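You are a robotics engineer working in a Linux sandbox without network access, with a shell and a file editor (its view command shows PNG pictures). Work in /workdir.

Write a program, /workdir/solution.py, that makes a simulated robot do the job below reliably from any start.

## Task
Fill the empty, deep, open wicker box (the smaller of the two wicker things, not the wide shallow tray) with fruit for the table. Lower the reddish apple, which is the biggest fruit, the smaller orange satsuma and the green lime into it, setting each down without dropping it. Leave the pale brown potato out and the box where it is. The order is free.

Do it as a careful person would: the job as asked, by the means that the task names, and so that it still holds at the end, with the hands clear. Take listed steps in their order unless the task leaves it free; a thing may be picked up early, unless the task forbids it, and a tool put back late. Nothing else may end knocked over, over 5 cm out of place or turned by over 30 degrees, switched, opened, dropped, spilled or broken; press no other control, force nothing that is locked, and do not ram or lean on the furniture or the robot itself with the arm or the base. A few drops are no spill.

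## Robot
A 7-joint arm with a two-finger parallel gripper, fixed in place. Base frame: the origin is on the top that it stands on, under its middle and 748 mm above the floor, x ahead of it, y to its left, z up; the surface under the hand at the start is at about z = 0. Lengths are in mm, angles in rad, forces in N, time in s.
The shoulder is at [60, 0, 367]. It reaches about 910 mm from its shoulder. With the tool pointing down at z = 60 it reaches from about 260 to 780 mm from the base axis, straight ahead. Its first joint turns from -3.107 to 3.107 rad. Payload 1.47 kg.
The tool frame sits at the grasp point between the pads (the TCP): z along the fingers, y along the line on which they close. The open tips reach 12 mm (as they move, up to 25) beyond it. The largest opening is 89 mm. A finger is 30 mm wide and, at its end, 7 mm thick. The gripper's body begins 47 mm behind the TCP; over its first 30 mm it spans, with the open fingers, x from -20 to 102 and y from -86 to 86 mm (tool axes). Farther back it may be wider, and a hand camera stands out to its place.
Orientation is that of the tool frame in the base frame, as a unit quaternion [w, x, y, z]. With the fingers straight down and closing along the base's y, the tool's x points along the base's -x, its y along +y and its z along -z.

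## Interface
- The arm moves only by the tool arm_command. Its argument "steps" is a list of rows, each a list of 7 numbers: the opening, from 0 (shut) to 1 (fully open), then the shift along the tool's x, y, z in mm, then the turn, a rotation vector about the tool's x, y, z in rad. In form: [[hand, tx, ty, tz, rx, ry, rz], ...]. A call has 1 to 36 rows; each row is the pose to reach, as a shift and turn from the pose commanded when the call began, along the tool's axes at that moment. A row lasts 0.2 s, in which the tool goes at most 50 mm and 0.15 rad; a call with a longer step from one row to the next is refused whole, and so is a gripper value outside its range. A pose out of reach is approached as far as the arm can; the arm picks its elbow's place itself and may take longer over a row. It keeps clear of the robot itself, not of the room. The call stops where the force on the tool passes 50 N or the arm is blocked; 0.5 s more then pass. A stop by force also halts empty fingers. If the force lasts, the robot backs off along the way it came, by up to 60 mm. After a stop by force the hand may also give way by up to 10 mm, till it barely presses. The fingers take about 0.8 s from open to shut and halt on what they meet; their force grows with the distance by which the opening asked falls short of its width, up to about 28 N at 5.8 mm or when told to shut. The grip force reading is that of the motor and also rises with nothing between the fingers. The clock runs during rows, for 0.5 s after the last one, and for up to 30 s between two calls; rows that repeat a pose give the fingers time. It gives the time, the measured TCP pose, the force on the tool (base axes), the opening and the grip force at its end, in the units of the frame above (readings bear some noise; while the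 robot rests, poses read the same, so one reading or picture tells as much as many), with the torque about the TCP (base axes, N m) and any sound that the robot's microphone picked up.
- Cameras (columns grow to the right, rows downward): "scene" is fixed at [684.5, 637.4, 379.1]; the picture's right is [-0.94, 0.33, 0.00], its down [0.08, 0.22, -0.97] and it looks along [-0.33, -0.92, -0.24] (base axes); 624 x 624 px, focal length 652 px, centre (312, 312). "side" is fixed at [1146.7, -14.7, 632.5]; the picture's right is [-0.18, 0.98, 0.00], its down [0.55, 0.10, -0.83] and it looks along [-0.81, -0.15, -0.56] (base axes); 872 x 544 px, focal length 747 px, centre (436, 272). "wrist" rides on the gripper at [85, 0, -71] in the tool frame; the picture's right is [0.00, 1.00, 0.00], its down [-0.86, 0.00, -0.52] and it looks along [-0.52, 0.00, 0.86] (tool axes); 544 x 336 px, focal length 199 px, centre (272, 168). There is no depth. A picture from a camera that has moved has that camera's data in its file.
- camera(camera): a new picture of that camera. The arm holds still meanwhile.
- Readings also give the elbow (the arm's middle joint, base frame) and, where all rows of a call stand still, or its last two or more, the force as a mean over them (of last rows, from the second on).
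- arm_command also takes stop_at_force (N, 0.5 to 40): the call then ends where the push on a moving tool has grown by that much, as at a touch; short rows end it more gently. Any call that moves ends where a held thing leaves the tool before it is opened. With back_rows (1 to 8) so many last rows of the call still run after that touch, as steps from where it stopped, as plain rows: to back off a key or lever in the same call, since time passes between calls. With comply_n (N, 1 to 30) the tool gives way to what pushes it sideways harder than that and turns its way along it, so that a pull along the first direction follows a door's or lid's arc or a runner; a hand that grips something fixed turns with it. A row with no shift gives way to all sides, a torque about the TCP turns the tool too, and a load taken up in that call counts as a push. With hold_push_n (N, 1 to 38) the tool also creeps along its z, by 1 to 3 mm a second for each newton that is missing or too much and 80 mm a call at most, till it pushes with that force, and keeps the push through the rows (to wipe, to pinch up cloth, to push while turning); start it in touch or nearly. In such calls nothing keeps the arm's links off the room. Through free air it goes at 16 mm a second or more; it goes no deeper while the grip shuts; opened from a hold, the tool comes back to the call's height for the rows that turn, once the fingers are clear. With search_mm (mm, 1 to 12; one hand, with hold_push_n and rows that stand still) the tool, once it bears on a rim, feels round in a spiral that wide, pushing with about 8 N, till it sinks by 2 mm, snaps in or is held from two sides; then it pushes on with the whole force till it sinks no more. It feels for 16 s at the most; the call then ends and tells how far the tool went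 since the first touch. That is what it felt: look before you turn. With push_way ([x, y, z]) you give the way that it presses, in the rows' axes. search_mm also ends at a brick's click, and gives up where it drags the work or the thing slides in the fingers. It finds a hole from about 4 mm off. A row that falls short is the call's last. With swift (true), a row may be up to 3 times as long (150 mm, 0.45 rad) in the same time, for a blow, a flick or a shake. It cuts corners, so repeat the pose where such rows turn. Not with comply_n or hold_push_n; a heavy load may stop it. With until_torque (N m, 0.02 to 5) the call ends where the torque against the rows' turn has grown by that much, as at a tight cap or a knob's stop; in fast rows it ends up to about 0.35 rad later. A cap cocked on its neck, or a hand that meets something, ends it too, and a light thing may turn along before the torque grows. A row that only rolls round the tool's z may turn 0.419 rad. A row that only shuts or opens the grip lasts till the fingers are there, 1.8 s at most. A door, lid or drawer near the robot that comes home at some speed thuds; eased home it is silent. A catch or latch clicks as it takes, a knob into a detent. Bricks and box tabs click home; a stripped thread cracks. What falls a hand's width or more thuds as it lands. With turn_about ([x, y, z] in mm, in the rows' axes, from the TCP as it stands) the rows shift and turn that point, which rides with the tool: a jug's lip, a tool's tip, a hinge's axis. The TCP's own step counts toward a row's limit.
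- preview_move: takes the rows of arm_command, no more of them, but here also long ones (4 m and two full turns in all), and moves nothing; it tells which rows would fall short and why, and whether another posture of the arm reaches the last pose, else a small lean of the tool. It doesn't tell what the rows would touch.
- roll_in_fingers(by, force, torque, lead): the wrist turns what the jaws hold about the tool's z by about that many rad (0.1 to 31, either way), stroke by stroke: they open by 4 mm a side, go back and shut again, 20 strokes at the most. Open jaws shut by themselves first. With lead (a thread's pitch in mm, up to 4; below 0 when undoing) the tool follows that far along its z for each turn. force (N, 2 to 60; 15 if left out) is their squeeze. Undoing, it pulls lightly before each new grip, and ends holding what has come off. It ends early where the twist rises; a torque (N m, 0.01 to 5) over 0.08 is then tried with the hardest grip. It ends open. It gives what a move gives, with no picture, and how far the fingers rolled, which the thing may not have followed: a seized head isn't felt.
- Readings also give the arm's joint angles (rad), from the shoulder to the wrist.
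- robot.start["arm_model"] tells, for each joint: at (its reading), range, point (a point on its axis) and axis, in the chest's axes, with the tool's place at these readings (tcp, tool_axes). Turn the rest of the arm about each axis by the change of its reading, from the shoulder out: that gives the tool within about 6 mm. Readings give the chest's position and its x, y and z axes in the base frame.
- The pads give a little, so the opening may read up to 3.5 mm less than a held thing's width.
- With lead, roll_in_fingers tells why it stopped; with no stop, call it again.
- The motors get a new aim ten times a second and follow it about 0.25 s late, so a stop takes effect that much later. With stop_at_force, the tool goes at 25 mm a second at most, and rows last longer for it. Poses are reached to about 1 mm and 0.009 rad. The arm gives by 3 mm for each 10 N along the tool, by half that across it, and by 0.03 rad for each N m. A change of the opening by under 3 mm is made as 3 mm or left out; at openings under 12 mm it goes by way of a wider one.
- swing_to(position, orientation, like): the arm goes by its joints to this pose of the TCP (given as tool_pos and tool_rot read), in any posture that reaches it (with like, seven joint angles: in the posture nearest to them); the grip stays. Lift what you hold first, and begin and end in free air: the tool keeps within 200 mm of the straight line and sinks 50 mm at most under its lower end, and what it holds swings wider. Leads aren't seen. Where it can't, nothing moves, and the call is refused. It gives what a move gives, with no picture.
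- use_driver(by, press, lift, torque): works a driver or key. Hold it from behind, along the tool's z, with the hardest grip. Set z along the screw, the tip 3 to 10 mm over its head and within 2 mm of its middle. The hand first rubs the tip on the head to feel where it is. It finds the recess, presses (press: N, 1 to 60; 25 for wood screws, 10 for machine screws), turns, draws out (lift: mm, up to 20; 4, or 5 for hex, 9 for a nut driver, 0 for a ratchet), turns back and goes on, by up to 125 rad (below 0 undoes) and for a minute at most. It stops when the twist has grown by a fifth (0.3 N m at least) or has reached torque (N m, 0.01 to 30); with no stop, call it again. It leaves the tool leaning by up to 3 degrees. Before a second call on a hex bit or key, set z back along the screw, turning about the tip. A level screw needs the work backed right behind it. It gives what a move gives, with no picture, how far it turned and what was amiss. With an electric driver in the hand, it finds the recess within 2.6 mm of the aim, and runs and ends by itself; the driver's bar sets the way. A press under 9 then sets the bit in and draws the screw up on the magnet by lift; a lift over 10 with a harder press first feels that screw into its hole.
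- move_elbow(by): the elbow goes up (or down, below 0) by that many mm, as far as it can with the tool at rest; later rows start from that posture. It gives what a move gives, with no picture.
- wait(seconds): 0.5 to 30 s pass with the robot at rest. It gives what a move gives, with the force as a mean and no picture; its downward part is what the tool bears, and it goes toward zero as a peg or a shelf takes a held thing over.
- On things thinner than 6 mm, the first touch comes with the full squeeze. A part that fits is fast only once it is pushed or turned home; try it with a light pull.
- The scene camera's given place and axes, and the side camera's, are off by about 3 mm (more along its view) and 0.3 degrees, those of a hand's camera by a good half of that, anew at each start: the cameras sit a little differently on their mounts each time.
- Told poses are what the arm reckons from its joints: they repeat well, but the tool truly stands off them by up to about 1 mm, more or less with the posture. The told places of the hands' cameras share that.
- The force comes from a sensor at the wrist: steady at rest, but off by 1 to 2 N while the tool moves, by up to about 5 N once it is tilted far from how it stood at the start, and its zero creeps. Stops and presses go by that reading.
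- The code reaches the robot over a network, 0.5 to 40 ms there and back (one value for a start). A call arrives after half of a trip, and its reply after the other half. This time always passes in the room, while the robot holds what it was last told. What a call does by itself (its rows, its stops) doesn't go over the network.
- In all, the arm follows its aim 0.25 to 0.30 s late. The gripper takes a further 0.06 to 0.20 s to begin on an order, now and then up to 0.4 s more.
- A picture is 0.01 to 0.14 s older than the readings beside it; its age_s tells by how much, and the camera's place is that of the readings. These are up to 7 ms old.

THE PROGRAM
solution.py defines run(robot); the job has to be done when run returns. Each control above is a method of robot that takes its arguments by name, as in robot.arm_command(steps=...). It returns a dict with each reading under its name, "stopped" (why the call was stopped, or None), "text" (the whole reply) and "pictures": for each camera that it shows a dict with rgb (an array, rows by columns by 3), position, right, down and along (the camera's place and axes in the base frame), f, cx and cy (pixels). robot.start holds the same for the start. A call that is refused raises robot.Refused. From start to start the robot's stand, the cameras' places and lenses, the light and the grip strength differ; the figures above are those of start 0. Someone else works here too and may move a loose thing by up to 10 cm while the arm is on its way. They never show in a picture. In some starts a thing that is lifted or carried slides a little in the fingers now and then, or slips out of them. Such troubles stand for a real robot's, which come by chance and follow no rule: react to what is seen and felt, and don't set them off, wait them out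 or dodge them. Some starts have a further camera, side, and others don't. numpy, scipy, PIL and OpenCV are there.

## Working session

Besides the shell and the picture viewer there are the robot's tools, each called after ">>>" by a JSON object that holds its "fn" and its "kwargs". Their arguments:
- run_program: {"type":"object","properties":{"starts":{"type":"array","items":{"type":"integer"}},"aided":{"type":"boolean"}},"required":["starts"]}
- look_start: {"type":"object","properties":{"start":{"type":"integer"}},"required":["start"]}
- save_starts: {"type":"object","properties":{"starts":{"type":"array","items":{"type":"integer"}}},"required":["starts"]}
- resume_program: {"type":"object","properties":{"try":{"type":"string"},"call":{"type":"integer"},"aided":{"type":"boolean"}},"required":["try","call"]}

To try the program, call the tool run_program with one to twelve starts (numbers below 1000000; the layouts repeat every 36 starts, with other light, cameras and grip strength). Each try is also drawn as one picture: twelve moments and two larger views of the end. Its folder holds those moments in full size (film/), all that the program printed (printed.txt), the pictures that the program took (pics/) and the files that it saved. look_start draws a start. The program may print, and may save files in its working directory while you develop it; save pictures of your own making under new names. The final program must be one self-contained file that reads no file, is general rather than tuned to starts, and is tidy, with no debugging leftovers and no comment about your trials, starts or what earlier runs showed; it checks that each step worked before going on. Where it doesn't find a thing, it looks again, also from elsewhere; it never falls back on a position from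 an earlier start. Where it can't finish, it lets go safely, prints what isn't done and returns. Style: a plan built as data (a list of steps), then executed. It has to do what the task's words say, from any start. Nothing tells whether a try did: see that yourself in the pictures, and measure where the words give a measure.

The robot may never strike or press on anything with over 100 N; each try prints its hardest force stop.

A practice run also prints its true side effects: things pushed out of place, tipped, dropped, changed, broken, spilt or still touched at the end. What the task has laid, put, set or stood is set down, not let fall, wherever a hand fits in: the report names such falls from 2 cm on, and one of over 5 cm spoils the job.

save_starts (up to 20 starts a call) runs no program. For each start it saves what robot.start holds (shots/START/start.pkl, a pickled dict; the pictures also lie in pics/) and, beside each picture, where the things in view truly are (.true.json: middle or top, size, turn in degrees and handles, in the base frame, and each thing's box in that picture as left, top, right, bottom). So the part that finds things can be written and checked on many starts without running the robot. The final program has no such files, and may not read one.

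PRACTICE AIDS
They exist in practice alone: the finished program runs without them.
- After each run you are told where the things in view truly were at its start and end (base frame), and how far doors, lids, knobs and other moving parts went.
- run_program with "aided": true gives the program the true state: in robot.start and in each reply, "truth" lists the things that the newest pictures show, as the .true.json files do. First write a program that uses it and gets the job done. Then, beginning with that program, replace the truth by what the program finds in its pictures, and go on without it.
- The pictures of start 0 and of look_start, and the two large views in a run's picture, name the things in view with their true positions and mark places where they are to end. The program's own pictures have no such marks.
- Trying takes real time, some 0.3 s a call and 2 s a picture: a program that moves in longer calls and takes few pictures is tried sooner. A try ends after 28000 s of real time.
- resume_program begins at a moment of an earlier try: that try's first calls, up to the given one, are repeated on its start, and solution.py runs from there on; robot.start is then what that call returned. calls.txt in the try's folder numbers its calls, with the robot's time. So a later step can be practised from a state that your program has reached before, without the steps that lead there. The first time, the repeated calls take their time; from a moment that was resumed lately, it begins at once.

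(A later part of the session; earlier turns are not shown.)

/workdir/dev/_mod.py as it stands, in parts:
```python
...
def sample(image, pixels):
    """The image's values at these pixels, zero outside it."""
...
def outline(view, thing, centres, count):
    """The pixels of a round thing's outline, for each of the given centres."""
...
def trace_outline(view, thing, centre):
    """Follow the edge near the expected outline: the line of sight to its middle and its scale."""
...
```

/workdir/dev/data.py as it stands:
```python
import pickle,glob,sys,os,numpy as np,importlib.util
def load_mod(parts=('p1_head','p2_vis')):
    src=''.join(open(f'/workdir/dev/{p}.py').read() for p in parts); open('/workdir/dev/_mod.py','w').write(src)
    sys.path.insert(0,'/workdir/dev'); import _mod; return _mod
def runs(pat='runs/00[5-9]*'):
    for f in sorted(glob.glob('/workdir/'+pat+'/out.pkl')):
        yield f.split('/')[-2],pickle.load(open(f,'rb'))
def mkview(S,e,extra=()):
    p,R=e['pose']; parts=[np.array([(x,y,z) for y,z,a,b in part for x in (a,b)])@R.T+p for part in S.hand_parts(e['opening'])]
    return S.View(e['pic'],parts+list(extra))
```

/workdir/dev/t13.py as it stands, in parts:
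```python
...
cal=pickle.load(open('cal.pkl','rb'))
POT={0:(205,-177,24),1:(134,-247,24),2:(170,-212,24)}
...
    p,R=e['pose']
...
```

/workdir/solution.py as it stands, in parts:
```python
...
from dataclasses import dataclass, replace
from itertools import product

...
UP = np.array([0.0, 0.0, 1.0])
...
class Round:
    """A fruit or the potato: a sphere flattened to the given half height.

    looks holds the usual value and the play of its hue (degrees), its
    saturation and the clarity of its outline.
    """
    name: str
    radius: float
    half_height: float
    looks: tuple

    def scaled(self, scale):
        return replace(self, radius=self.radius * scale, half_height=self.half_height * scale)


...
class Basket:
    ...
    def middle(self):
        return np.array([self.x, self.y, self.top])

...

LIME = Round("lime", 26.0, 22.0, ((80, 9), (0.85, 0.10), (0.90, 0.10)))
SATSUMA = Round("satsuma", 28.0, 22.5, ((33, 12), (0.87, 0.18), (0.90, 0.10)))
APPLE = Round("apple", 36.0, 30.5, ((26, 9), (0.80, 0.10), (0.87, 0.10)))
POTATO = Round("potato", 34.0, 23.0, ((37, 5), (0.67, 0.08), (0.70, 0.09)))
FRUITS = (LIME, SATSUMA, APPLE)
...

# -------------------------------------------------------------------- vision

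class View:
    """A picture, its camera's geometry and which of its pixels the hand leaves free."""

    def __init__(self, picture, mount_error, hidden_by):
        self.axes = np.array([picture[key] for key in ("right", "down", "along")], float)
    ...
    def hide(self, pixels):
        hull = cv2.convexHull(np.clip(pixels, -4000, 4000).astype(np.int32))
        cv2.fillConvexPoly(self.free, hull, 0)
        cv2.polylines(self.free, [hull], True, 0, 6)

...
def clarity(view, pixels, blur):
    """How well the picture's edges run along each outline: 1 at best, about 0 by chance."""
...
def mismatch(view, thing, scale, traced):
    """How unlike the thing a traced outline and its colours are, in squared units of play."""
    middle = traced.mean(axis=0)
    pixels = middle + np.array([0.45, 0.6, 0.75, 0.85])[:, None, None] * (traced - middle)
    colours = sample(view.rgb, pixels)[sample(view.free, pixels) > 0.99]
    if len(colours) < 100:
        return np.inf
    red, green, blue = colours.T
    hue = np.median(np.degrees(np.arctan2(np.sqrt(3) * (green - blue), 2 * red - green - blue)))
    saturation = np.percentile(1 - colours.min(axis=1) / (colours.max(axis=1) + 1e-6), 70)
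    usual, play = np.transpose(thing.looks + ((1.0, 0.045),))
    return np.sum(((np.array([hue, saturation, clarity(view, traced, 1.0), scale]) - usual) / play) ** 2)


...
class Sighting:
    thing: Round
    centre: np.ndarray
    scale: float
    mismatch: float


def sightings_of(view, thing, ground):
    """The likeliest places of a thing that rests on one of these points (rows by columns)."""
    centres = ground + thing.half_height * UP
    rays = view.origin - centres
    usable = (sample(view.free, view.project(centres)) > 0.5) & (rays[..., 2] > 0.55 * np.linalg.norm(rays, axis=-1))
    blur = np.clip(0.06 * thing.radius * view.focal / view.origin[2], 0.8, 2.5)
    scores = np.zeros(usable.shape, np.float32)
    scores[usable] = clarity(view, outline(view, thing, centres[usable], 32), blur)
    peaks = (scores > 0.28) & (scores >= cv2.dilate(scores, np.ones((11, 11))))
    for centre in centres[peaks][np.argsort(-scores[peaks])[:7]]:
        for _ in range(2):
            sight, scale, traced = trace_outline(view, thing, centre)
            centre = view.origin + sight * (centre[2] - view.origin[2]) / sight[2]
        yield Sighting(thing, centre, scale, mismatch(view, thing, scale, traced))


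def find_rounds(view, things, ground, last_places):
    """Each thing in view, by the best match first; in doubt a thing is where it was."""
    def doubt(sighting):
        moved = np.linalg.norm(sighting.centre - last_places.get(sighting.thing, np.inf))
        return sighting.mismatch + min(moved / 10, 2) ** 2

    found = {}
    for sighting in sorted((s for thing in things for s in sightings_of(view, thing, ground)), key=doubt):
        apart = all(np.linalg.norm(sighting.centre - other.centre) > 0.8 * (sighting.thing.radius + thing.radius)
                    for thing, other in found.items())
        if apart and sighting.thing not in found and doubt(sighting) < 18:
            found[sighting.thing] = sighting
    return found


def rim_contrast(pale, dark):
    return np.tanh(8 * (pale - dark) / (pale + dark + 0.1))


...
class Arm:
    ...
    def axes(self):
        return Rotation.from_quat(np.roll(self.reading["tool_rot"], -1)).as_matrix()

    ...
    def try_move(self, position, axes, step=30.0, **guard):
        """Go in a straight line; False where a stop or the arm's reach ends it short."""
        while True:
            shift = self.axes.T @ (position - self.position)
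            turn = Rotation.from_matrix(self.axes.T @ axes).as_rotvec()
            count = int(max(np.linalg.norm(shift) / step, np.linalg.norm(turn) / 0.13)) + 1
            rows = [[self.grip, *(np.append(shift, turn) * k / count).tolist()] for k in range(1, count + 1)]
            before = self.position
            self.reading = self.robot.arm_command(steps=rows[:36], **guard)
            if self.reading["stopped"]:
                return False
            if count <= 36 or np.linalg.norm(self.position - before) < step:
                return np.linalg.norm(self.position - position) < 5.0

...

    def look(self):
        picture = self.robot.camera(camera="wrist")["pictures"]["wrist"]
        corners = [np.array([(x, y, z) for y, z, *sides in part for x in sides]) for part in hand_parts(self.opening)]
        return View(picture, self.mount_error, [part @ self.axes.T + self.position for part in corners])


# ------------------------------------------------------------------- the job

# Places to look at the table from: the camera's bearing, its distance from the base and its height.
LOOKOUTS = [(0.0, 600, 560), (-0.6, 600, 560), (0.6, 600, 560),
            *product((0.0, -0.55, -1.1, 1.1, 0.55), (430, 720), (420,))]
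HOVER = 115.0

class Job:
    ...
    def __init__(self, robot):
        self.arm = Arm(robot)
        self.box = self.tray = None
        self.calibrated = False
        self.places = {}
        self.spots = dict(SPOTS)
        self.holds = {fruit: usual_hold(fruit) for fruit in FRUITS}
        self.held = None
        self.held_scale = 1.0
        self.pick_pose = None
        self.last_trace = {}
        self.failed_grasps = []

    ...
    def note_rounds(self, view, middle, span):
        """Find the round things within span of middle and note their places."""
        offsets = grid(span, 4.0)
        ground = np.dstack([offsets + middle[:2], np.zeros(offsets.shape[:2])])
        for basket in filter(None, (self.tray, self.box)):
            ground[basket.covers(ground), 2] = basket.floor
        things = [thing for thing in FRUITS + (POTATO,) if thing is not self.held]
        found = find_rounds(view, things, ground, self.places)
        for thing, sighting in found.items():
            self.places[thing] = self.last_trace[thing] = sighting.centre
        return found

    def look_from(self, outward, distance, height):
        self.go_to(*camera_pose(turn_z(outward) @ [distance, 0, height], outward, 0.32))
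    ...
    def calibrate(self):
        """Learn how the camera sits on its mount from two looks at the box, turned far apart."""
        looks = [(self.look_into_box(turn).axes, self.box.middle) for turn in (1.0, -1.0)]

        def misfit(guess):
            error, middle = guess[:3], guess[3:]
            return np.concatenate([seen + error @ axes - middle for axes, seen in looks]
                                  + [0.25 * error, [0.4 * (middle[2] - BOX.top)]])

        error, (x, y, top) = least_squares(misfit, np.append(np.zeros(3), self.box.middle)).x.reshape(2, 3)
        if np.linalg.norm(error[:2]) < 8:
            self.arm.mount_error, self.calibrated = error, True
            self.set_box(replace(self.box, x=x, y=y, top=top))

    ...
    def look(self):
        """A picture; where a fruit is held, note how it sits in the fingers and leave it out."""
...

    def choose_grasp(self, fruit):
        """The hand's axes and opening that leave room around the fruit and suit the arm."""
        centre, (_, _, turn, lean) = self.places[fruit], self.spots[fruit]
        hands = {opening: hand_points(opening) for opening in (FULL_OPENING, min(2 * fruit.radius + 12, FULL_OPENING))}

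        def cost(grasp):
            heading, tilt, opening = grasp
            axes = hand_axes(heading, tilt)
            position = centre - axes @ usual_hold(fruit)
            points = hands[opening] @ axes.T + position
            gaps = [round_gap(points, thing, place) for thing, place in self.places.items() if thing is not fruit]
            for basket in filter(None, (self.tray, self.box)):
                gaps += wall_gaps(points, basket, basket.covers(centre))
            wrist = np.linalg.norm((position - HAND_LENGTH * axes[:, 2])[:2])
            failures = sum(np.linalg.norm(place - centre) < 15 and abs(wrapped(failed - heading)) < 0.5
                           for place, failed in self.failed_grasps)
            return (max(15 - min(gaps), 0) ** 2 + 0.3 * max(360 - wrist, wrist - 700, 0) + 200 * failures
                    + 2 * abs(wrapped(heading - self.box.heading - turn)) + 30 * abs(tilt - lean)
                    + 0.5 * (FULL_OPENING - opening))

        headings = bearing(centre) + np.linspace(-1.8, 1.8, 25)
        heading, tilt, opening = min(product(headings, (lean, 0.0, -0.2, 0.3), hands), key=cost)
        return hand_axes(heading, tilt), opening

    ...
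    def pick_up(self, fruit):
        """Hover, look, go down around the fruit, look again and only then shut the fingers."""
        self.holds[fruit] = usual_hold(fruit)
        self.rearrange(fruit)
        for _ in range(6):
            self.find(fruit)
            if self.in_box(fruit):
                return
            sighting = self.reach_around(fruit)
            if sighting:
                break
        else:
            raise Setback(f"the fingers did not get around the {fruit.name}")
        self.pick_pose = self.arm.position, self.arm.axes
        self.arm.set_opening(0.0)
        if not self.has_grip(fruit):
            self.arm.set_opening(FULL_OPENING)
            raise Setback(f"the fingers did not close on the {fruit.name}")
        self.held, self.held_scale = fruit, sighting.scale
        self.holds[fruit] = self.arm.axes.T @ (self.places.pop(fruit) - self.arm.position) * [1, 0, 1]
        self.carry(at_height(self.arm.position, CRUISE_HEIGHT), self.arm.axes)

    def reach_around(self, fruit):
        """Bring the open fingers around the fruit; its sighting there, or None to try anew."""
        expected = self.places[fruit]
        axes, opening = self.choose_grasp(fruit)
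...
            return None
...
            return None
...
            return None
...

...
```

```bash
        to_tool = -axes @ usual_hold(fruit)
        self.arm.swing(at_height(expected + to_tool, CRUISE_HEIGHT), axes)
        self.arm.grip = opening / FULL_OPENING
        self.arm.move(expected + to_tool + HOVER * UP, axes)
        if fruit not in self.note_rounds(self.look(), expected, 220):
            del self.places[fruit]
            return None
        centre = self.places[fruit]
        if np.linalg.norm(centre - expected) > 15:
            return None
        self.arm.move(centre + to_tool + 85 * UP, axes)
        if not self.arm.try_move(centre + to_tool, axes, 5.0, stop_at_force=4):
            self.failed_grasps.append((centre, bearing(axes[:, 0])))
            return None
        sighting = self.note_rounds(self.look(), centre, 40).get(fruit)
        return sighting if sighting and np.linalg.norm(sighting.centre - centre) < 6 else None

    def lower_into_box(self, fruit):
        """Lower the fruit on its spot till it touches the box's floor, and let it go there."""
        for force in (3, 5, 7, 9):
            position, axes, _ = spot_pose(self.box, fruit, self.spots[fruit], self.holds[fruit])
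            self.go_to(position + (HOVER + 10) * UP, axes)
            view = self.look()
            seen = fit_rim(view, self.box, False)
            if not rim_shows(view, seen) or seen.shift_from(self.box) > 6:
                print(f"{fruit.name}: the box is not where it was, measuring it again")
                self.look_into_box()
                self.rearrange(fruit)
                continue
            self.rearrange(fruit)
            position, axes, centre = spot_pose(self.box, fruit, self.spots[fruit], self.holds[fruit])
            self.carry(position + (self.box.depth + 12) * UP, axes, 15.0)
            touched = not self.arm.try_move(position - 15 * UP, axes, 4.0, stop_at_force=force)
            height = self.arm.position[2] - position[2]
            self.check_hold()
            print("DBG touch", fruit.name, touched, round(height, 1), np.round(self.holds[fruit], 1), np.round(self.spots[fruit], 2), np.round(centre, 1), self.arm.opening)
            if touched and height < 10:
                self.release()
                return
            print(f"{fruit.name}: no touch at the floor's height, looking again")
            self.look_into_box()
            self.rearrange(fruit)
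        raise Setback(f"the {fruit.name} did not reach the floor of the box")

    def confirm(self, fruit):
        for turn in (0.0, 1.0, -1.0):
            if fruit not in self.places:
                self.look_into_box(turn)
        if not self.in_box(fruit):
            raise Setback(f"the {fruit.name} does not show in the box")


# ------------------------------------------------------------------ the plan

TRIES = 5


@dataclass(frozen=True)
class Step:
    action: str
    fruit: Round = None


def build_plan(fruits):
    plan = [Step("locate_box")]
    for fruit in fruits:
        plan += [Step(action, fruit) for action in ("find", "pick_up", "lower_into_box", "confirm")]
    return plan


def run(robot):
    job, setbacks = Job(robot), Counter()
    plan = build_plan(FRUITS)
    while plan:
        step = plan.pop(0)
        if step.fruit and job.in_box(step.fruit):
            continue
        try:
            getattr(job, step.action)(*filter(None, [step.fruit]))
        except (Setback, robot.Refused) as setback:
            print(f"{step.action}: {setback}")
            setbacks[step.fruit] += 1
            try:
                job.let_go()
            except (Setback, robot.Refused) as trouble:
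                print(f"let_go: {trouble}")
            fruits = [fruit for fruit in FRUITS if setbacks[fruit] < TRIES]
            plan = build_plan(fruits) if fruits and setbacks[None] < TRIES else []
    missing = [fruit.name for fruit in FRUITS if not job.in_box(fruit)]
    print("DBG", np.round(job.arm.mount_error, 1), job.box, {t.name: np.round(p, 1) for t, p in job.places.items()}, job.arm.reading["time_s"])
    print("Not done, not in the box: " + ", ".join(missing) if missing else "Done: all three fruits are in the box.")
E
cd dev; cat > t13.py <<'E'
import sys; sys.path.insert(0,'/workdir')
import solution as S, numpy as np, pickle, time
from data import runs
from dataclasses import replace
cal=pickle.load(open('cal.pkl','rb'))
POT={0:(205,-177,24),1:(134,-247,24),2:(170,-212,24)}
def tb(e,n='napkin basket',B=S.BOX):
    t=e['truth'][n]; return replace(B,x=t['centre'][0],y=t['centre'][1],yaw=np.radians(t['yaw']))
def mk(e,err):
    p,R=e['pose']
    return S.View(e['pic'],err,[np.array([(x,y,z) for y,z,a,b in part for x in (a,b)])@R.T+p for part in S.hand_parts(e['opening'])])
if __name__=='__main__':
  st={}
  for name,o in runs():
    n=int(name.split('start')[1])
    for e in o:
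        k=e['name'].split('_')[0]
        if k not in('survey1','survey0','far','near','around','box'): continue
        v=mk(e,cal[name][:3]); box=tb(e)
        T={f:np.array(e['truth'][f.name]['centre'],float) for f in S.FRUITS if f.name in e['truth']}; T[S.POTATO]=np.array(POT[n%3],float)
        span=460 if k[:3]=='sur' else 40 if k=='around' else 220
        mid=np.array([500,0]) if k[:3]=='sur' else e['pose'][0][:2]
        g=S.grid(span,4.); G=np.dstack([g+mid,np.zeros(g.shape[:2])]); G[box.covers(G),2]=16
        found=S.find_rounds(v,S.FRUITS+(S.POTATO,),G,{})
        for t,s in found.items():
            er=np.linalg.norm((s.centre-T.get(t,np.inf))[:2])
            if er>9: print('WRONG',name,e['name'],t.name,s.centre.round(),round(s.mismatch,1),round(er))
            else: st.setdefault((t.name,k[:6] if t.name in e['name'] or k[:3] in('box','sur') else 'side'),[]).append((er,s.mismatch))
        for t in T:
            if t not in found and (t.name in e['name'] and k!='box' or k=='box' and box.covers(T[t]) or k[:3]=='sur' and S.sample(v.free,S.outline(v,t,T[t],32)).mean()>.95): print('MISS',name,e['name'],t.name)
  for k in sorted(st): l=np.array(st[k]); print(k,len(l),np.median(l,0).round(1),l.max(0).round(1))
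E
time python t13.py
```

```text
WRONG 005_start0 far_satsuma potato [566.  71.  23.] 3.1 438
WRONG 005_start10 survey0 potato [494.  -3.  23.] 3.3 435
MISS 005_start10 survey0 apple
WRONG 005_start10 far_satsuma potato [503.   1.  23.] 3.6 444
WRONG 005_start10 near_satsuma potato [495.   3.  23.] 2.6 439
WRONG 005_start10 far_apple potato [494.  -2.  23.] 1.0 436
MISS 005_start10 far_apple apple
WRONG 005_start10 near_apple potato [491.  -8.  23.] 0.9 429
MISS 005_start10 near_apple apple
WRONG 005_start10 box_end potato [ 658. -286.   39.] 2.3 525
MISS 005_start10 box_end apple
WRONG 005_start11 near_satsuma potato [527.  37.  23.] 3.6 435
WRONG 006_start13 far_lime apple [488. -11.  30.] 11.4 13
WRONG 006_start16 far_lime potato [ 126. -251.   23.] 1.1 9
WRONG 006_start17 box_before_satsuma potato [ 591. -429.   23.] 13.5 474
WRONG 006_start17 box_end potato [ 589. -428.   23.] 13.2 472
WRONG 006_start5 box_before_satsuma potato [ 592. -429.   23.] 13.5 474
WRONG 006_start5 box_before_apple potato [ 591. -428.   23.] 12.7 473
('apple', 'around') 18 [1.5 1.7] [2.7 2.4]
('apple', 'box') 17 [1.5 0.6] [2.6 1.2]
('apple', 'far') 17 [1.5 0.3] [3.1 1. ]
('apple', 'near') 17 [1.8 0.5] [3.9 0.8]
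('apple', 'side') 41 [3.1 1.7] [ 7.3 13.2]
('apple', 'survey') 35 [1.9 0.7] [ 4.  10.9]
('lime', 'around') 18 [1.7 0.6] [2.7 2.3]
('lime', 'box') 54 [1.1 0.7] [4. 2.]
('lime', 'far') 18 [1.  0.9] [1.8 2.1]
('lime', 'near') 18 [0.7 0.5] [1.9 1.3]
('lime', 'survey') 19 [2.  0.6] [ 4.2 11.9]
('potato', 'side') 30 [4.4 1.4] [7.6 9.1]
('potato', 'survey') 13 [5.4 2.3] [7.1 7.8]
('satsuma', 'around') 18 [1.6 0.5] [2.2 2.1]
('satsuma', 'box') 36 [1.1 0.9] [4.2 1.3]
('satsuma', 'far') 18 [1.2 0.3] [2.5 5. ]
('satsuma', 'near') 18 [0.9 0.3] [1.5 2.5]
('satsuma', 'side') 36 [2.2 0.6] [ 4.5 12.2]
('satsuma', 'survey') 36 [1.5 0.3] [ 5.1 11.7]
real	2m5.931s
user	2m5.087s
sys	0m2.867s
```

```bash
cd /workdir/dev; cat > t14.py <<'E'
from t13 import *; import cv2
tiles={'apple':[], 'potato':[], 'satsuma':[]}; F={}
for name,o in runs():
    n=int(name.split('start')[1])
    for e in o:
        k=e['name'].split('_')[0]
        if k not in('survey1','survey0','far','near','box'): continue
        v=mk(e,cal[name][:3])
        T={f:np.array(e['truth'][f.name]['centre'],float) for f in (S.APPLE,S.SATSUMA) if f.name in e['truth']}; T[S.POTATO]=np.array(POT[n%3],float)
        for t,c in T.items():
            px=S.outline(v,t,c,32); ray=v.origin-c
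            if S.sample(v.free,px).mean()<.9 or ray[2]<.55*np.linalg.norm(ray): continue
            for _ in range(2):
                d,s,tr=S.trace_outline(v,t,c); c=v.origin+d*(c[2]-v.origin[2])/d[2]
            m=tr.mean(0); P=m+np.linspace(.1,.85,8)[:,None,None]*(tr-m); col=S.sample(v.rgb,P)[S.sample(v.free,P)>.99]
            R,G,B=col.T; hue=np.degrees(np.arctan2(np.sqrt(3)*(G-B),2*R-G-B)); sat=1-col.min(1)/(col.max(1)+1e-6)
            gr=G/(R+1e-6)
            F.setdefault((t.name,n==10),[]).append((*np.percentile(hue,[3,10,50,90]),*100*np.percentile(sat,[50,70,95]),*100*np.percentile(gr,[3,50]),100*s,100*S.clarity(v,tr,1.)))
            if n in(10,11,4,0,17,13) and e['name'] in('survey0','survey1','far_lime','far_apple','far_satsuma'):
                r=np.abs(tr-m).max()*1.5; M=np.float32([[60/r,0,60-m[0]*60/r],[0,60/r,60-m[1]*60/r]])
                im=cv2.warpAffine(np.array(e['pic']['rgb']),M,(120,120),flags=cv2.INTER_CUBIC); cv2.putText(im,f"{n} {e['name'][:7]}",(2,10),0,.35,(0,0,255)); tiles[t.name].append(im)
print('h3 h10 h50 h90 s50 s70 s95 gr3 gr50 scale clarity')
for k in sorted(F):
    l=np.array(F[k]); print('%-18s%4d'%(k,len(l)),' | '.join('%3.0f %3.0f %3.0f'%tuple(np.percentile(l[:,i],[0,50,100])) for i in range(l.shape[1])))
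rows=[]
for t in('apple','potato'):
    l=tiles[t]; l+= [np.zeros((120,120,3),np.uint8)]*(-len(l)%12)
    rows+=[np.hstack(l[i:i+12]) for i in range(0,len(l),12)]
cv2.imwrite('a.png',np.vstack(rows)[...,::-1])
E
python t14.py
```

```text
h3 h10 h50 h90 s50 s70 s95 gr3 gr50 scale clarity
('apple', False)    94   8  12  15 |  12  15  19 |  20  22  30 |  26  30  39 |  65  75  86 |  72  81  90 |  84  92  98 |  19  32  38 |  45  55  67 |  97  99 104 |  77  84  95
('apple', True)      6  16  18  19 |  18  21  23 |  33  35  40 |  45  48  55 |  62  66  70 |  70  76  79 |  91  92  93 |  34  36  39 |  69  73  79 |  93  99 101 |  61  79  93
('potato', False)   25  26  28  30 |  28  31  35 |  33  37  46 |  35  39  60 |  37  53  71 |  51  60  72 |  77  82  85 |  53  56  60 |  68  81  91 |  95  98 101 |  59  73  77
('potato', True)     1  31  31  31 |  35  35  35 |  41  41  41 |  42  42  42 |  54  54  54 |  58  58  58 |  80  80  80 |  60  60  60 |  82  82  82 | 100 100 100 |  70  70  70
('satsuma', False) 144  16  24  33 |  18  27  36 |  22  32  44 |  28  37  54 |  66  81  91 |  75  85  95 |  86  94  99 |  29  44  61 |  45  63  80 |  98 100 104 |  42  92  96
('satsuma', True)    8  18  24  41 |  21  31  47 |  30  50  59 |  35  60  65 |  21  51  82 |  36  75  89 |  70  91  97 |  33  46  75 |  59  90 100 |  98 100 103 |  66  85  95
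```

View /workdir/dev/a.png

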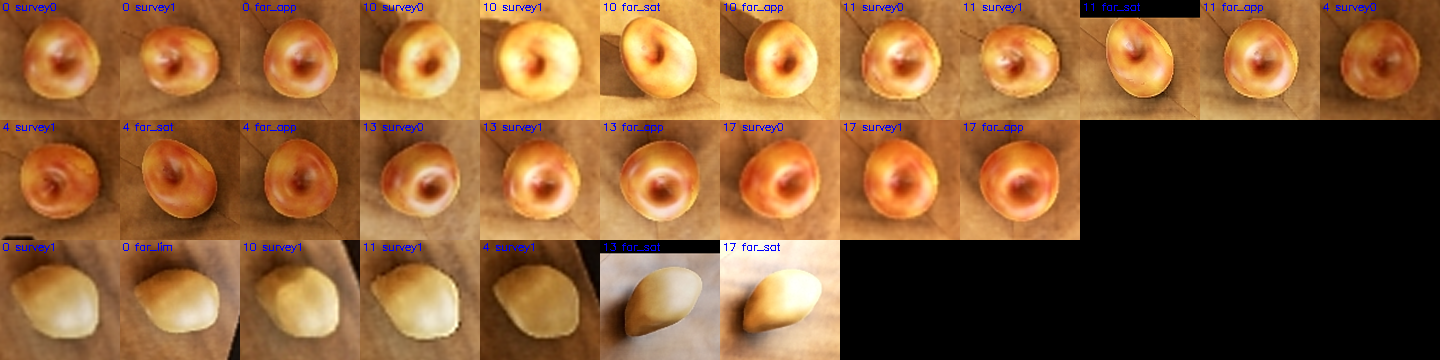

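```bash
cd /workdir; python - <<'E'
s=open('solution.py').read()
s=s.replace('''    looks holds the usual value and the play of its hue (degrees), its
    saturation and the clarity of its outline.''','''    looks holds the usual value and the play of its reddest and its middle hue
    (degrees), its fullest saturation and the clarity of its outline.''')
s=s.replace('((80, 9), (0.85, 0.10), (0.90, 0.10))','((68, 14), (80, 9), (0.93, 0.07), (0.90, 0.10))')
s=s.replace('((33, 12), (0.87, 0.18), (0.90, 0.10))','((25, 9), (34, 13), (0.94, 0.10), (0.90, 0.10))')
s=s.replace('((26, 9), (0.80, 0.10), (0.87, 0.10))','((13, 5), (25, 10), (0.92, 0.06), (0.86, 0.10))')
s=s.replace('((37, 5), (0.67, 0.08), (0.70, 0.09))','((29, 3), (38, 5), (0.82, 0.05), (0.71, 0.08))')
s=s.replace("np.array([0.45, 0.6, 0.75, 0.85])[:, None, None]","np.linspace(0.1, 0.85, 8)[:, None, None]")
s=s.replace("if len(colours) < 100:","if len(colours) < 250:")
s=s.replace('''    hue = np.median(np.degrees(np.arctan2(np.sqrt(3) * (green - blue), 2 * red - green - blue)))
    saturation = np.percentile(1 - colours.min(axis=1) / (colours.max(axis=1) + 1e-6), 70)
''','''    hues = np.percentile(np.degrees(np.arctan2(np.sqrt(3) * (green - blue), 2 * red - green - blue)), (3, 50))
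    saturation = np.percentile(1 - colours.min(axis=1) / (colours.max(axis=1) + 1e-6), 95)
''')
s=s.replace("np.array([hue, saturation, clarity","np.array([*hues, saturation, clarity")
open('solution.py','w').write(s)
E
cd dev; time python t13.py
```

```text
WRONG 005_start0 far_satsuma potato [566.  71.  23.] 6.0 438
WRONG 005_start10 survey0 satsuma [494. -11.  22.] 5.2 151
WRONG 005_start10 survey0 potato [531.  84.  23.] 10.0 517
MISS 005_start10 survey0 apple
WRONG 005_start10 far_satsuma potato [516.  70.  23.] 9.2 496
WRONG 005_start10 far_apple potato [527.  76.  23.] 11.9 509
WRONG 006_start13 far_lime apple [488. -11.  30.] 13.3 13
WRONG 006_start16 far_lime potato [ 126. -251.   23.] 2.0 9
WRONG 006_start7 far_lime apple [487.  -8.  30.] 13.2 11
('apple', 'around') 18 [1.5 3.9] [2.7 7.8]
('apple', 'box') 18 [1.5 0.9] [2.6 2.4]
('apple', 'far') 18 [1.5 0.6] [3.1 2.3]
('apple', 'near') 18 [1.9 0.9] [3.9 1.6]
('apple', 'side') 38 [3.1 1.6] [ 7.3 12.3]
('apple', 'survey') 35 [1.9 0.7] [4.  6.2]
('lime', 'around') 18 [1.7 0.6] [2.7 2.6]
('lime', 'box') 54 [1.1 0.7] [4.  4.8]
('lime', 'far') 18 [1.  1.2] [1.8 2.6]
('lime', 'near') 18 [0.7 0.5] [1.9 1.6]
('lime', 'survey') 17 [2.1 0.7] [4.2 4.2]
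('potato', 'side') 30 [4.4 1.3] [ 7.6 10.8]
('potato', 'survey') 13 [5.4 2.3] [7.1 9. ]
('satsuma', 'around') 18 [1.6 0.7] [2.2 2.2]
('satsuma', 'box') 36 [1.1 1. ] [4.2 1.9]
('satsuma', 'far') 18 [1.2 0.5] [2.5 2.6]
('satsuma', 'near') 18 [0.9 0.5] [1.5 1.9]
('satsuma', 'side') 36 [2.2 0.7] [ 4.5 13.9]
('satsuma', 'survey') 35 [1.5 0.4] [5.1 7.6]
real	1m36.345s
user	1m36.286s
sys	0m2.075s
```

```bash
cd /workdir; python - <<'E'
s=open('solution.py').read()
a=s.index('def find_rounds'); b=s.index('def rim_contrast')
s=s[:a]+'''def overlap(thing, centre, other, other_centre):
    return np.linalg.norm(centre - other_centre) < 0.8 * (thing.radius + other.radius)


def find_rounds(view, things, ground, last_places):
    """The sightings, one a thing at most, that explain the picture best without overlapping."""
    def merit(sighting):
        moved = np.linalg.norm(sighting.centre - last_places.get(sighting.thing, np.inf))
        return WORST_MISMATCH - sighting.mismatch + 4 * max(1 - moved / 25, 0)

    def apart(sightings):
        return not any(overlap(a.thing, a.centre, b.thing, b.centre) for a, b in combinations(sightings, 2))

    choices = [[None] + [s for s in sightings_of(view, thing, ground) if merit(s) > 0] for thing in things]
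    readings = (list(filter(None, choice)) for choice in product(*choices))
    best = max(filter(apart, readings), key=lambda sightings: sum(map(merit, sightings)))
    return {sighting.thing: sighting for sighting in best}


'''+s[b:]
s=s.replace("from itertools import product","from itertools import combinations, product")
s=s.replace('''# -------------------------------------------------------------------- vision

''','''# -------------------------------------------------------------------- vision

WORST_MISMATCH = 14.0


''')
s=s.replace('''        for thing, sighting in found.items():
            self.places[thing] = self.last_trace[thing] = sighting.centre
''','''        for thing, sighting in found.items():
            self.places = {other: place for other, place in self.places.items()
                           if not overlap(thing, sighting.centre, other, place)}
            self.places[thing] = self.last_trace[thing] = sighting.centre
''')
open('solution.py','w').write(s)
E
cd dev; python t13.py | grep -v '^('
```

```text
WRONG 005_start0 far_satsuma potato [566.  71.  23.] 6.0 438
WRONG 005_start10 survey0 potato [531.  84.  23.] 10.0 517
WRONG 005_start10 far_satsuma potato [516.  70.  23.] 9.2 496
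WRONG 005_start10 far_apple potato [527.  76.  23.] 11.9 509
WRONG 006_start13 far_lime apple [488. -11.  30.] 13.3 13
WRONG 006_start16 far_lime potato [ 126. -251.   23.] 2.0 9
WRONG 006_start7 far_lime apple [487.  -8.  30.] 13.2 11
```

>>> {"fn": "run_program", "kwargs": {"starts": [0]}}

```text
start 0: the program ran to its end; ended at 109 s after 57 calls; force stops 0; side effects: none; picture: runs/007_start0/film.png
truly, at the start (base frame, mm): apple middle [566.0, 71.0, 31.0], turned -135.0 degrees; napkin basket middle [693.0, -226.0, 56.0], turned -133.0 degrees; satsuma middle [426.0, 0.0, 22.0], turned -135.0 degrees; lime middle [367.0, -156.0, 22.0], turned -135.0 degrees
truly, at the end (base frame, mm): apple middle [725.0, -211.0, 47.0], turned -135.0 degrees; napkin basket middle [693.0, -226.0, 56.0], turned -133.0 degrees; satsuma middle [677.0, -265.0, 38.0], turned -136.0 degrees; lime middle [662.0, -207.0, 38.0], turned -138.0 degrees; woven tray middle [622.0, -262.0, 31.0], turned -135.0 degrees; coaster middle [552.0, -354.0, 52.0], turned -128.0 degrees; coaster middle [551.0, -355.0, 44.0], turned -133.0 degrees; coaster middle [551.0, -354.0, 36.0], turned -134.0 degrees; coaster middle [554.0, -351.0, 28.0], turned -132.0 degrees; coaster middle [553.0, -352.0, 20.0], turned -133.0 degrees; coaster middle [553.0, -352.0, 12.0], turned -130.0 degrees; pepper pot middle [905.0, -368.0, 39.0], turned -135.0 degrees; salt pot middle [955.0, -318.0, 39.0], turned -135.0 degrees
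DBG touch lime True -3.2 [-0.7  0.  11.9] [ 7.000e+00 -3.439e+01  0.000e+00  3.000e-02] [ 661.2 -207.5   37.8] 48.8
DBG touch satsuma True -8.5 [-5.4 -0.  16. ] [36.7  15.91 -0.76  0.35] [ 677.  -264.2   38.1] 52.9
DBG touch apple True -6.0 [-2.8 -0.  10.3] [-34.06  15.13   0.73   0.33] [ 724.8 -212.1   46.2] 72.0
DBG [-0.5  0.6 -0.5] Basket(half=(98.5, 73.5), depth=87.0, top=np.float64(102.44627769248768), x=np.float64(689.885904307669), y=np.float64(-226.6726514144409), yaw=np.float64(-2.321796421232277)) {'potato': array([ 202.6, -177.2,   23. ]), 'lime': array([ 660.7, -206.6,   37.4]), 'satsuma': array([ 675.2, -265.1,   37.9]), 'apple': array([ 726. , -213. ,   45.9])} 108.8
Done: all three fruits are in the box.
```

```bash
cd /workdir/dev; cat > t15.py <<'E'
from t13 import *; import cv2
st={}; tiles=[]
for name,o in runs():
    ref={}
    for e in o:
        k=e['name'].split('_')[0]
        if k not in('around','lifted','over','rim'): continue
        f=[f for f in S.FRUITS if f.name in e['name']][0]
        v=mk(e,cal[name][:3]); p,R=e['pose']; c0=np.array(e['truth'][f.name]['centre'],float); c=c0
        if k=='around':
            for _ in range(2):
                d,s,tr=S.trace_outline(v,f,c); c=v.origin+d*(c0[2]-v.origin[2])/d[2]
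            ref[f]=s; st.setdefault((f.name,k),[]).append((*R.T@(c-c0),s,S.clarity(v,tr,1.),*R.T@(c0-p)))
        else:
            ff=f.scaled(ref[f]); d,s,tr=S.trace_outline(v,ff,c); c=v.origin+d*np.linalg.norm(c-v.origin)/s
            st.setdefault((f.name,k),[]).append((*R.T@(c-c0),s,S.clarity(v,tr,1.),*R.T@(c0-p)))
        if name.endswith(('t0','t10')) and k!='over':
            im=cv2.resize(np.array(e['pic']['rgb'])*(0.6+.4*v.free[...,None]),None,fx=2,fy=2).astype(np.uint8)
            for q in tr: cv2.circle(im,tuple(int(x) for x in q*2+.5),1,(0,0,255),-1)
            for q in S.outline(v,f,c0,64): cv2.circle(im,tuple(int(x) for x in q*2+.5),1,(0,255,255),-1)
            tiles.append(im[310:660,374:714])
for k in sorted(st): l=np.array(st[k]); print(k,l.mean(0).round(2),l.std(0).round(2))
cv2.imwrite('a.png',np.vstack([np.hstack(tiles[i:i+3]+tiles[9+i:12+i]) for i in(0,3,6)])[...,::-1])
E
python t15.py
```

```text
('apple', 'around') [-0.05  1.06 -0.02  0.98  0.86 -0.07 -0.02  3.64] [0.92 0.79 0.3  0.02 0.05 0.6  0.53 0.53]
('apple', 'lifted') [-1.36  0.67  1.62  0.98  0.74  0.08  0.13  4.5 ] [1.68 1.44 1.75 0.02 0.04 0.88 0.51 0.53]
('apple', 'over') [ 0.31  1.35 -1.46  1.01  0.69  0.22 -0.08  4.55] [1.24 0.86 1.17 0.01 0.05 0.75 0.54 0.68]
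('apple', 'rim') [ 0.15  1.39 -1.13  1.01  0.73  0.29  0.05  4.44] [1.27 0.73 0.99 0.01 0.07 0.68 0.69 0.47]
('lime', 'around') [ 1.65 -0.09  0.06  1.    0.85  0.16  0.28  8.15] [0.55 0.48 0.02 0.01 0.02 0.58 0.47 0.55]
('lime', 'lifted') [-0.86  0.6   2.29  0.98  0.71  0.35  0.39  8.89] [1.08 0.42 0.81 0.01 0.03 0.71 0.58 0.5 ]
('lime', 'over') [-0.64  0.58  2.39  0.98  0.64  0.25  0.27  8.66] [1.2  0.59 0.9  0.01 0.01 0.65 0.67 0.58]
('lime', 'rim') [-0.29  0.55  2.09  0.99  0.65  0.1   0.29  8.87] [1.44 0.48 1.22 0.02 0.02 0.75 0.61 0.56]
('satsuma', 'around') [ 0.88 -0.77  0.34  1.    0.89  0.45 -0.04  7.19] [0.5  0.61 0.2  0.01 0.04 0.32 0.48 0.37]
('satsuma', 'lifted') [-3.17 -0.74  3.94  0.96  0.71  0.28  0.32  8.31] [0.61 0.77 0.75 0.01 0.04 0.66 0.54 0.53]
('satsuma', 'over') [-1.84 -0.42  1.96  0.98  0.73  0.34  0.41  8.32] [1.02 0.94 1.35 0.01 0.05 0.66 0.7  0.62]
('satsuma', 'rim') [-2.44 -0.63  2.77  0.97  0.77  0.41  0.38  8.31] [0.64 0.85 0.74 0.01 0.04 0.71 0.6  0.59]
```

View /workdir/dev/a.png

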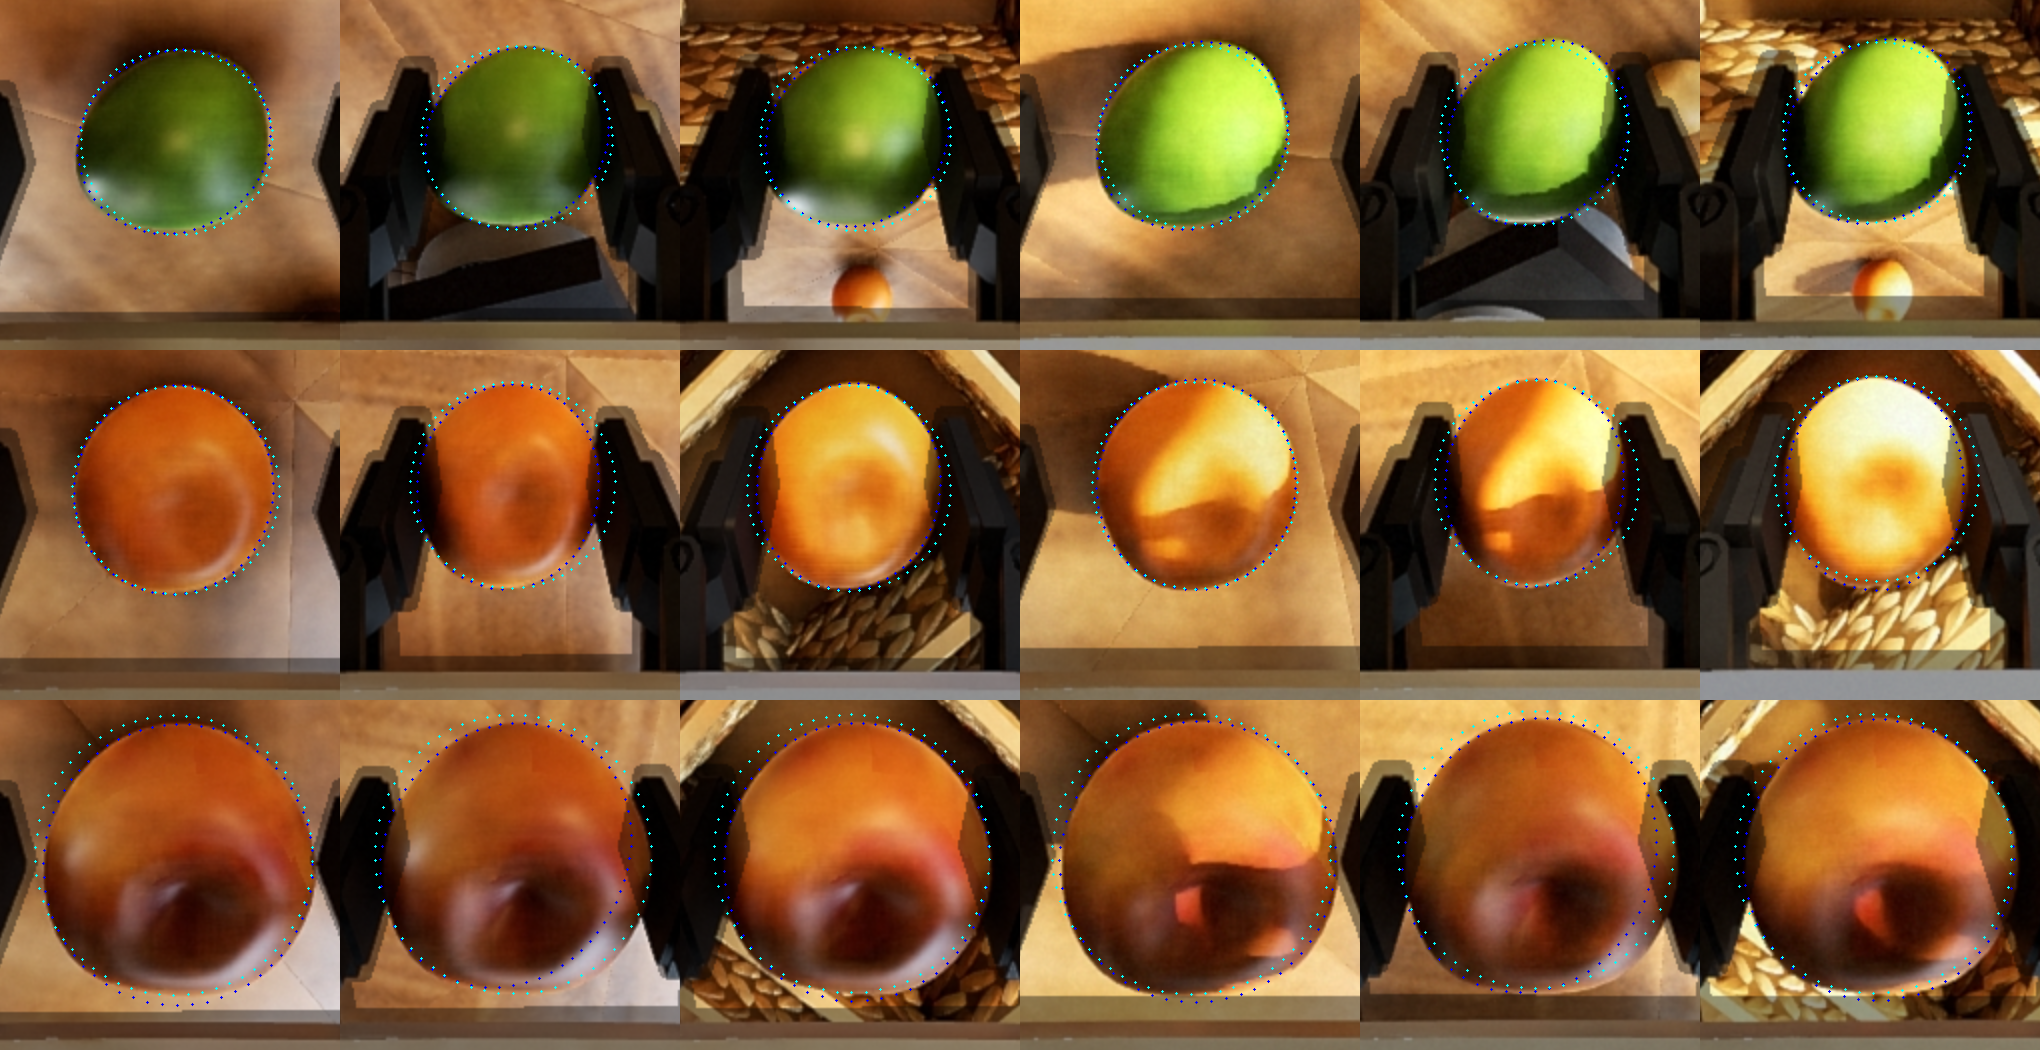

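```bash
cd /workdir; python - <<'E'
s=open('solution.py').read()
a=s.index('    def look(self):\n        """A picture; where'); b=s.index('    def choose_grasp')
s=s[:a]+'''    def look(self):
        """A picture; where a fruit is held, note how far it has slid down and leave it out."""
        view = self.arm.look()
        if self.held:
            holds = self.holds[self.held] - np.arange(-5.0, 20.0)[:, None] * (UP @ self.arm.axes)
            outlines = outline(view, self.held, holds @ self.arm.axes.T + self.arm.position, 64)
            best = np.argmax(clarity(view, outlines, 2.0))
            self.holds[self.held] = holds[best]
            view.hide(outlines[best])
        return view

'''+s[b:]
s=s.replace("        self.held_scale = 1.0\n","")
s=s.replace('''            sighting = self.reach_around(fruit)
            if sighting:
                break''','''            if self.reach_around(fruit):
                break''')
s=s.replace("self.held, self.held_scale = fruit, sighting.scale","self.held = fruit")
s=s.replace('"""Bring the open fingers around the fruit; its sighting there, or None to try anew."""','"""Bring the open fingers around the fruit; False where that has to begin anew."""')
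a=s.index('    def reach_around'); b=s.index('    def lower_into_box')
t=s[a:b].replace("return None","return False")
t=t[:t.index("        sighting = self.note")]+'''        seen = fruit in self.note_rounds(self.look(), centre, 40)
        return seen and np.linalg.norm(self.places[fruit] - centre) < 6

'''
s=s[:a]+t+s[b:]
s=s.replace("    centre: np.ndarray\n    scale: float\n","    centre: np.ndarray\n").replace("Sighting(thing, centre, scale, mismatch(","Sighting(thing, centre, mismatch(")
s=s.replace('''print("DBG touch", fruit.name, touched, round(height, 1), np.round(self.holds[fruit], 1), np.round(self.spots[fruit], 2), np.round(centre, 1), self.arm.opening)''','''print("DBG touch", fruit.name, touched, round(height, 1), np.round(self.holds[fruit], 1), [round(float(x), 2) for x in self.spots[fruit]], np.round(centre, 1), self.arm.opening, np.round(seen.middle - self.box.middle, 1)[:2])''')
s=s.replace('''job.box, {t.name: np.round(p, 1) for t, p in job.places.items()}''','''job.box.middle.round(1), round(np.degrees(job.box.yaw), 1)''')
s=s.replace('''        if np.linalg.norm(error[:2]) < 8:''','''        print("DBG cal", looks[0][1].round(1), looks[1][1].round(1), round(x, 1), round(y, 1), round(top, 1))
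        if np.linalg.norm(error[:2]) < 8:''')
open('solution.py','w').write(s)
E
cd dev; cat > t16.py <<'E'
from t13 import *
st={}
for name,o in runs():
    ref={}
    for e in o:
        k=e['name'].split('_')[0]
        if k not in('lifted','over','rim'): continue
        f=[f for f in S.FRUITS if f.name in e['name']][0]
        v=mk(e,cal[name][:3]); p,R=e['pose']; c0=np.array(e['truth'][f.name]['centre'],float)
        t=np.arange(-20,20.); sc=S.clarity(v,S.outline(v,f,c0-t[:,None]*S.UP,64),2.)
        st.setdefault((f.name,k),[]).append((t[sc.argmax()],sc.max()))
for k in sorted(st): l=np.array(st[k]); print(k,l[:,0].astype(int),l[:,1].min().round(2))
E
python t16.py
```

```text
('apple', 'lifted') [ 0 -1 -2  0 -2 -3  2  5  4  1  1 -1  0  0  0  1  3 -1] 0.24
('apple', 'over') [-1 -3  0  0 -4 -3  0  4  3  0  1  1  1 -2 -1 -1  0 -2] 0.32
('apple', 'rim') [-1 -2  0  0 -3 -3  0  1  4  0  1 -1  0 -2 -2 -1  1 -2] 0.33
('lime', 'lifted') [1 2 2 1 0 0 2 1 1 1 0 1 0 0 1 0 1 1] 0.37
('lime', 'over') [2 2 2 1 0 0 1 1 1 1 1 2 1 2 2 1 2 1] 0.38
('lime', 'rim') [1 2 2 2 1 0 2 1 1 1 0 2 2 1 1 1 2 1] 0.41
('satsuma', 'lifted') [ 0  1  2  3 -1  8  1  4  0  0 -2 -1  1 -1 -1 -1 -2  1] 0.37
('satsuma', 'over') [ 2 -1  6  2 -1  3  0  4  1  0 -1  0 -1 -1 -3 -2  1 -1] 0.43
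('satsuma', 'rim') [ 3 -1  4  2 -1  5 -1 -1  1 -1 -2 -1  0 -1 -1 -2  0 -1] 0.47
```

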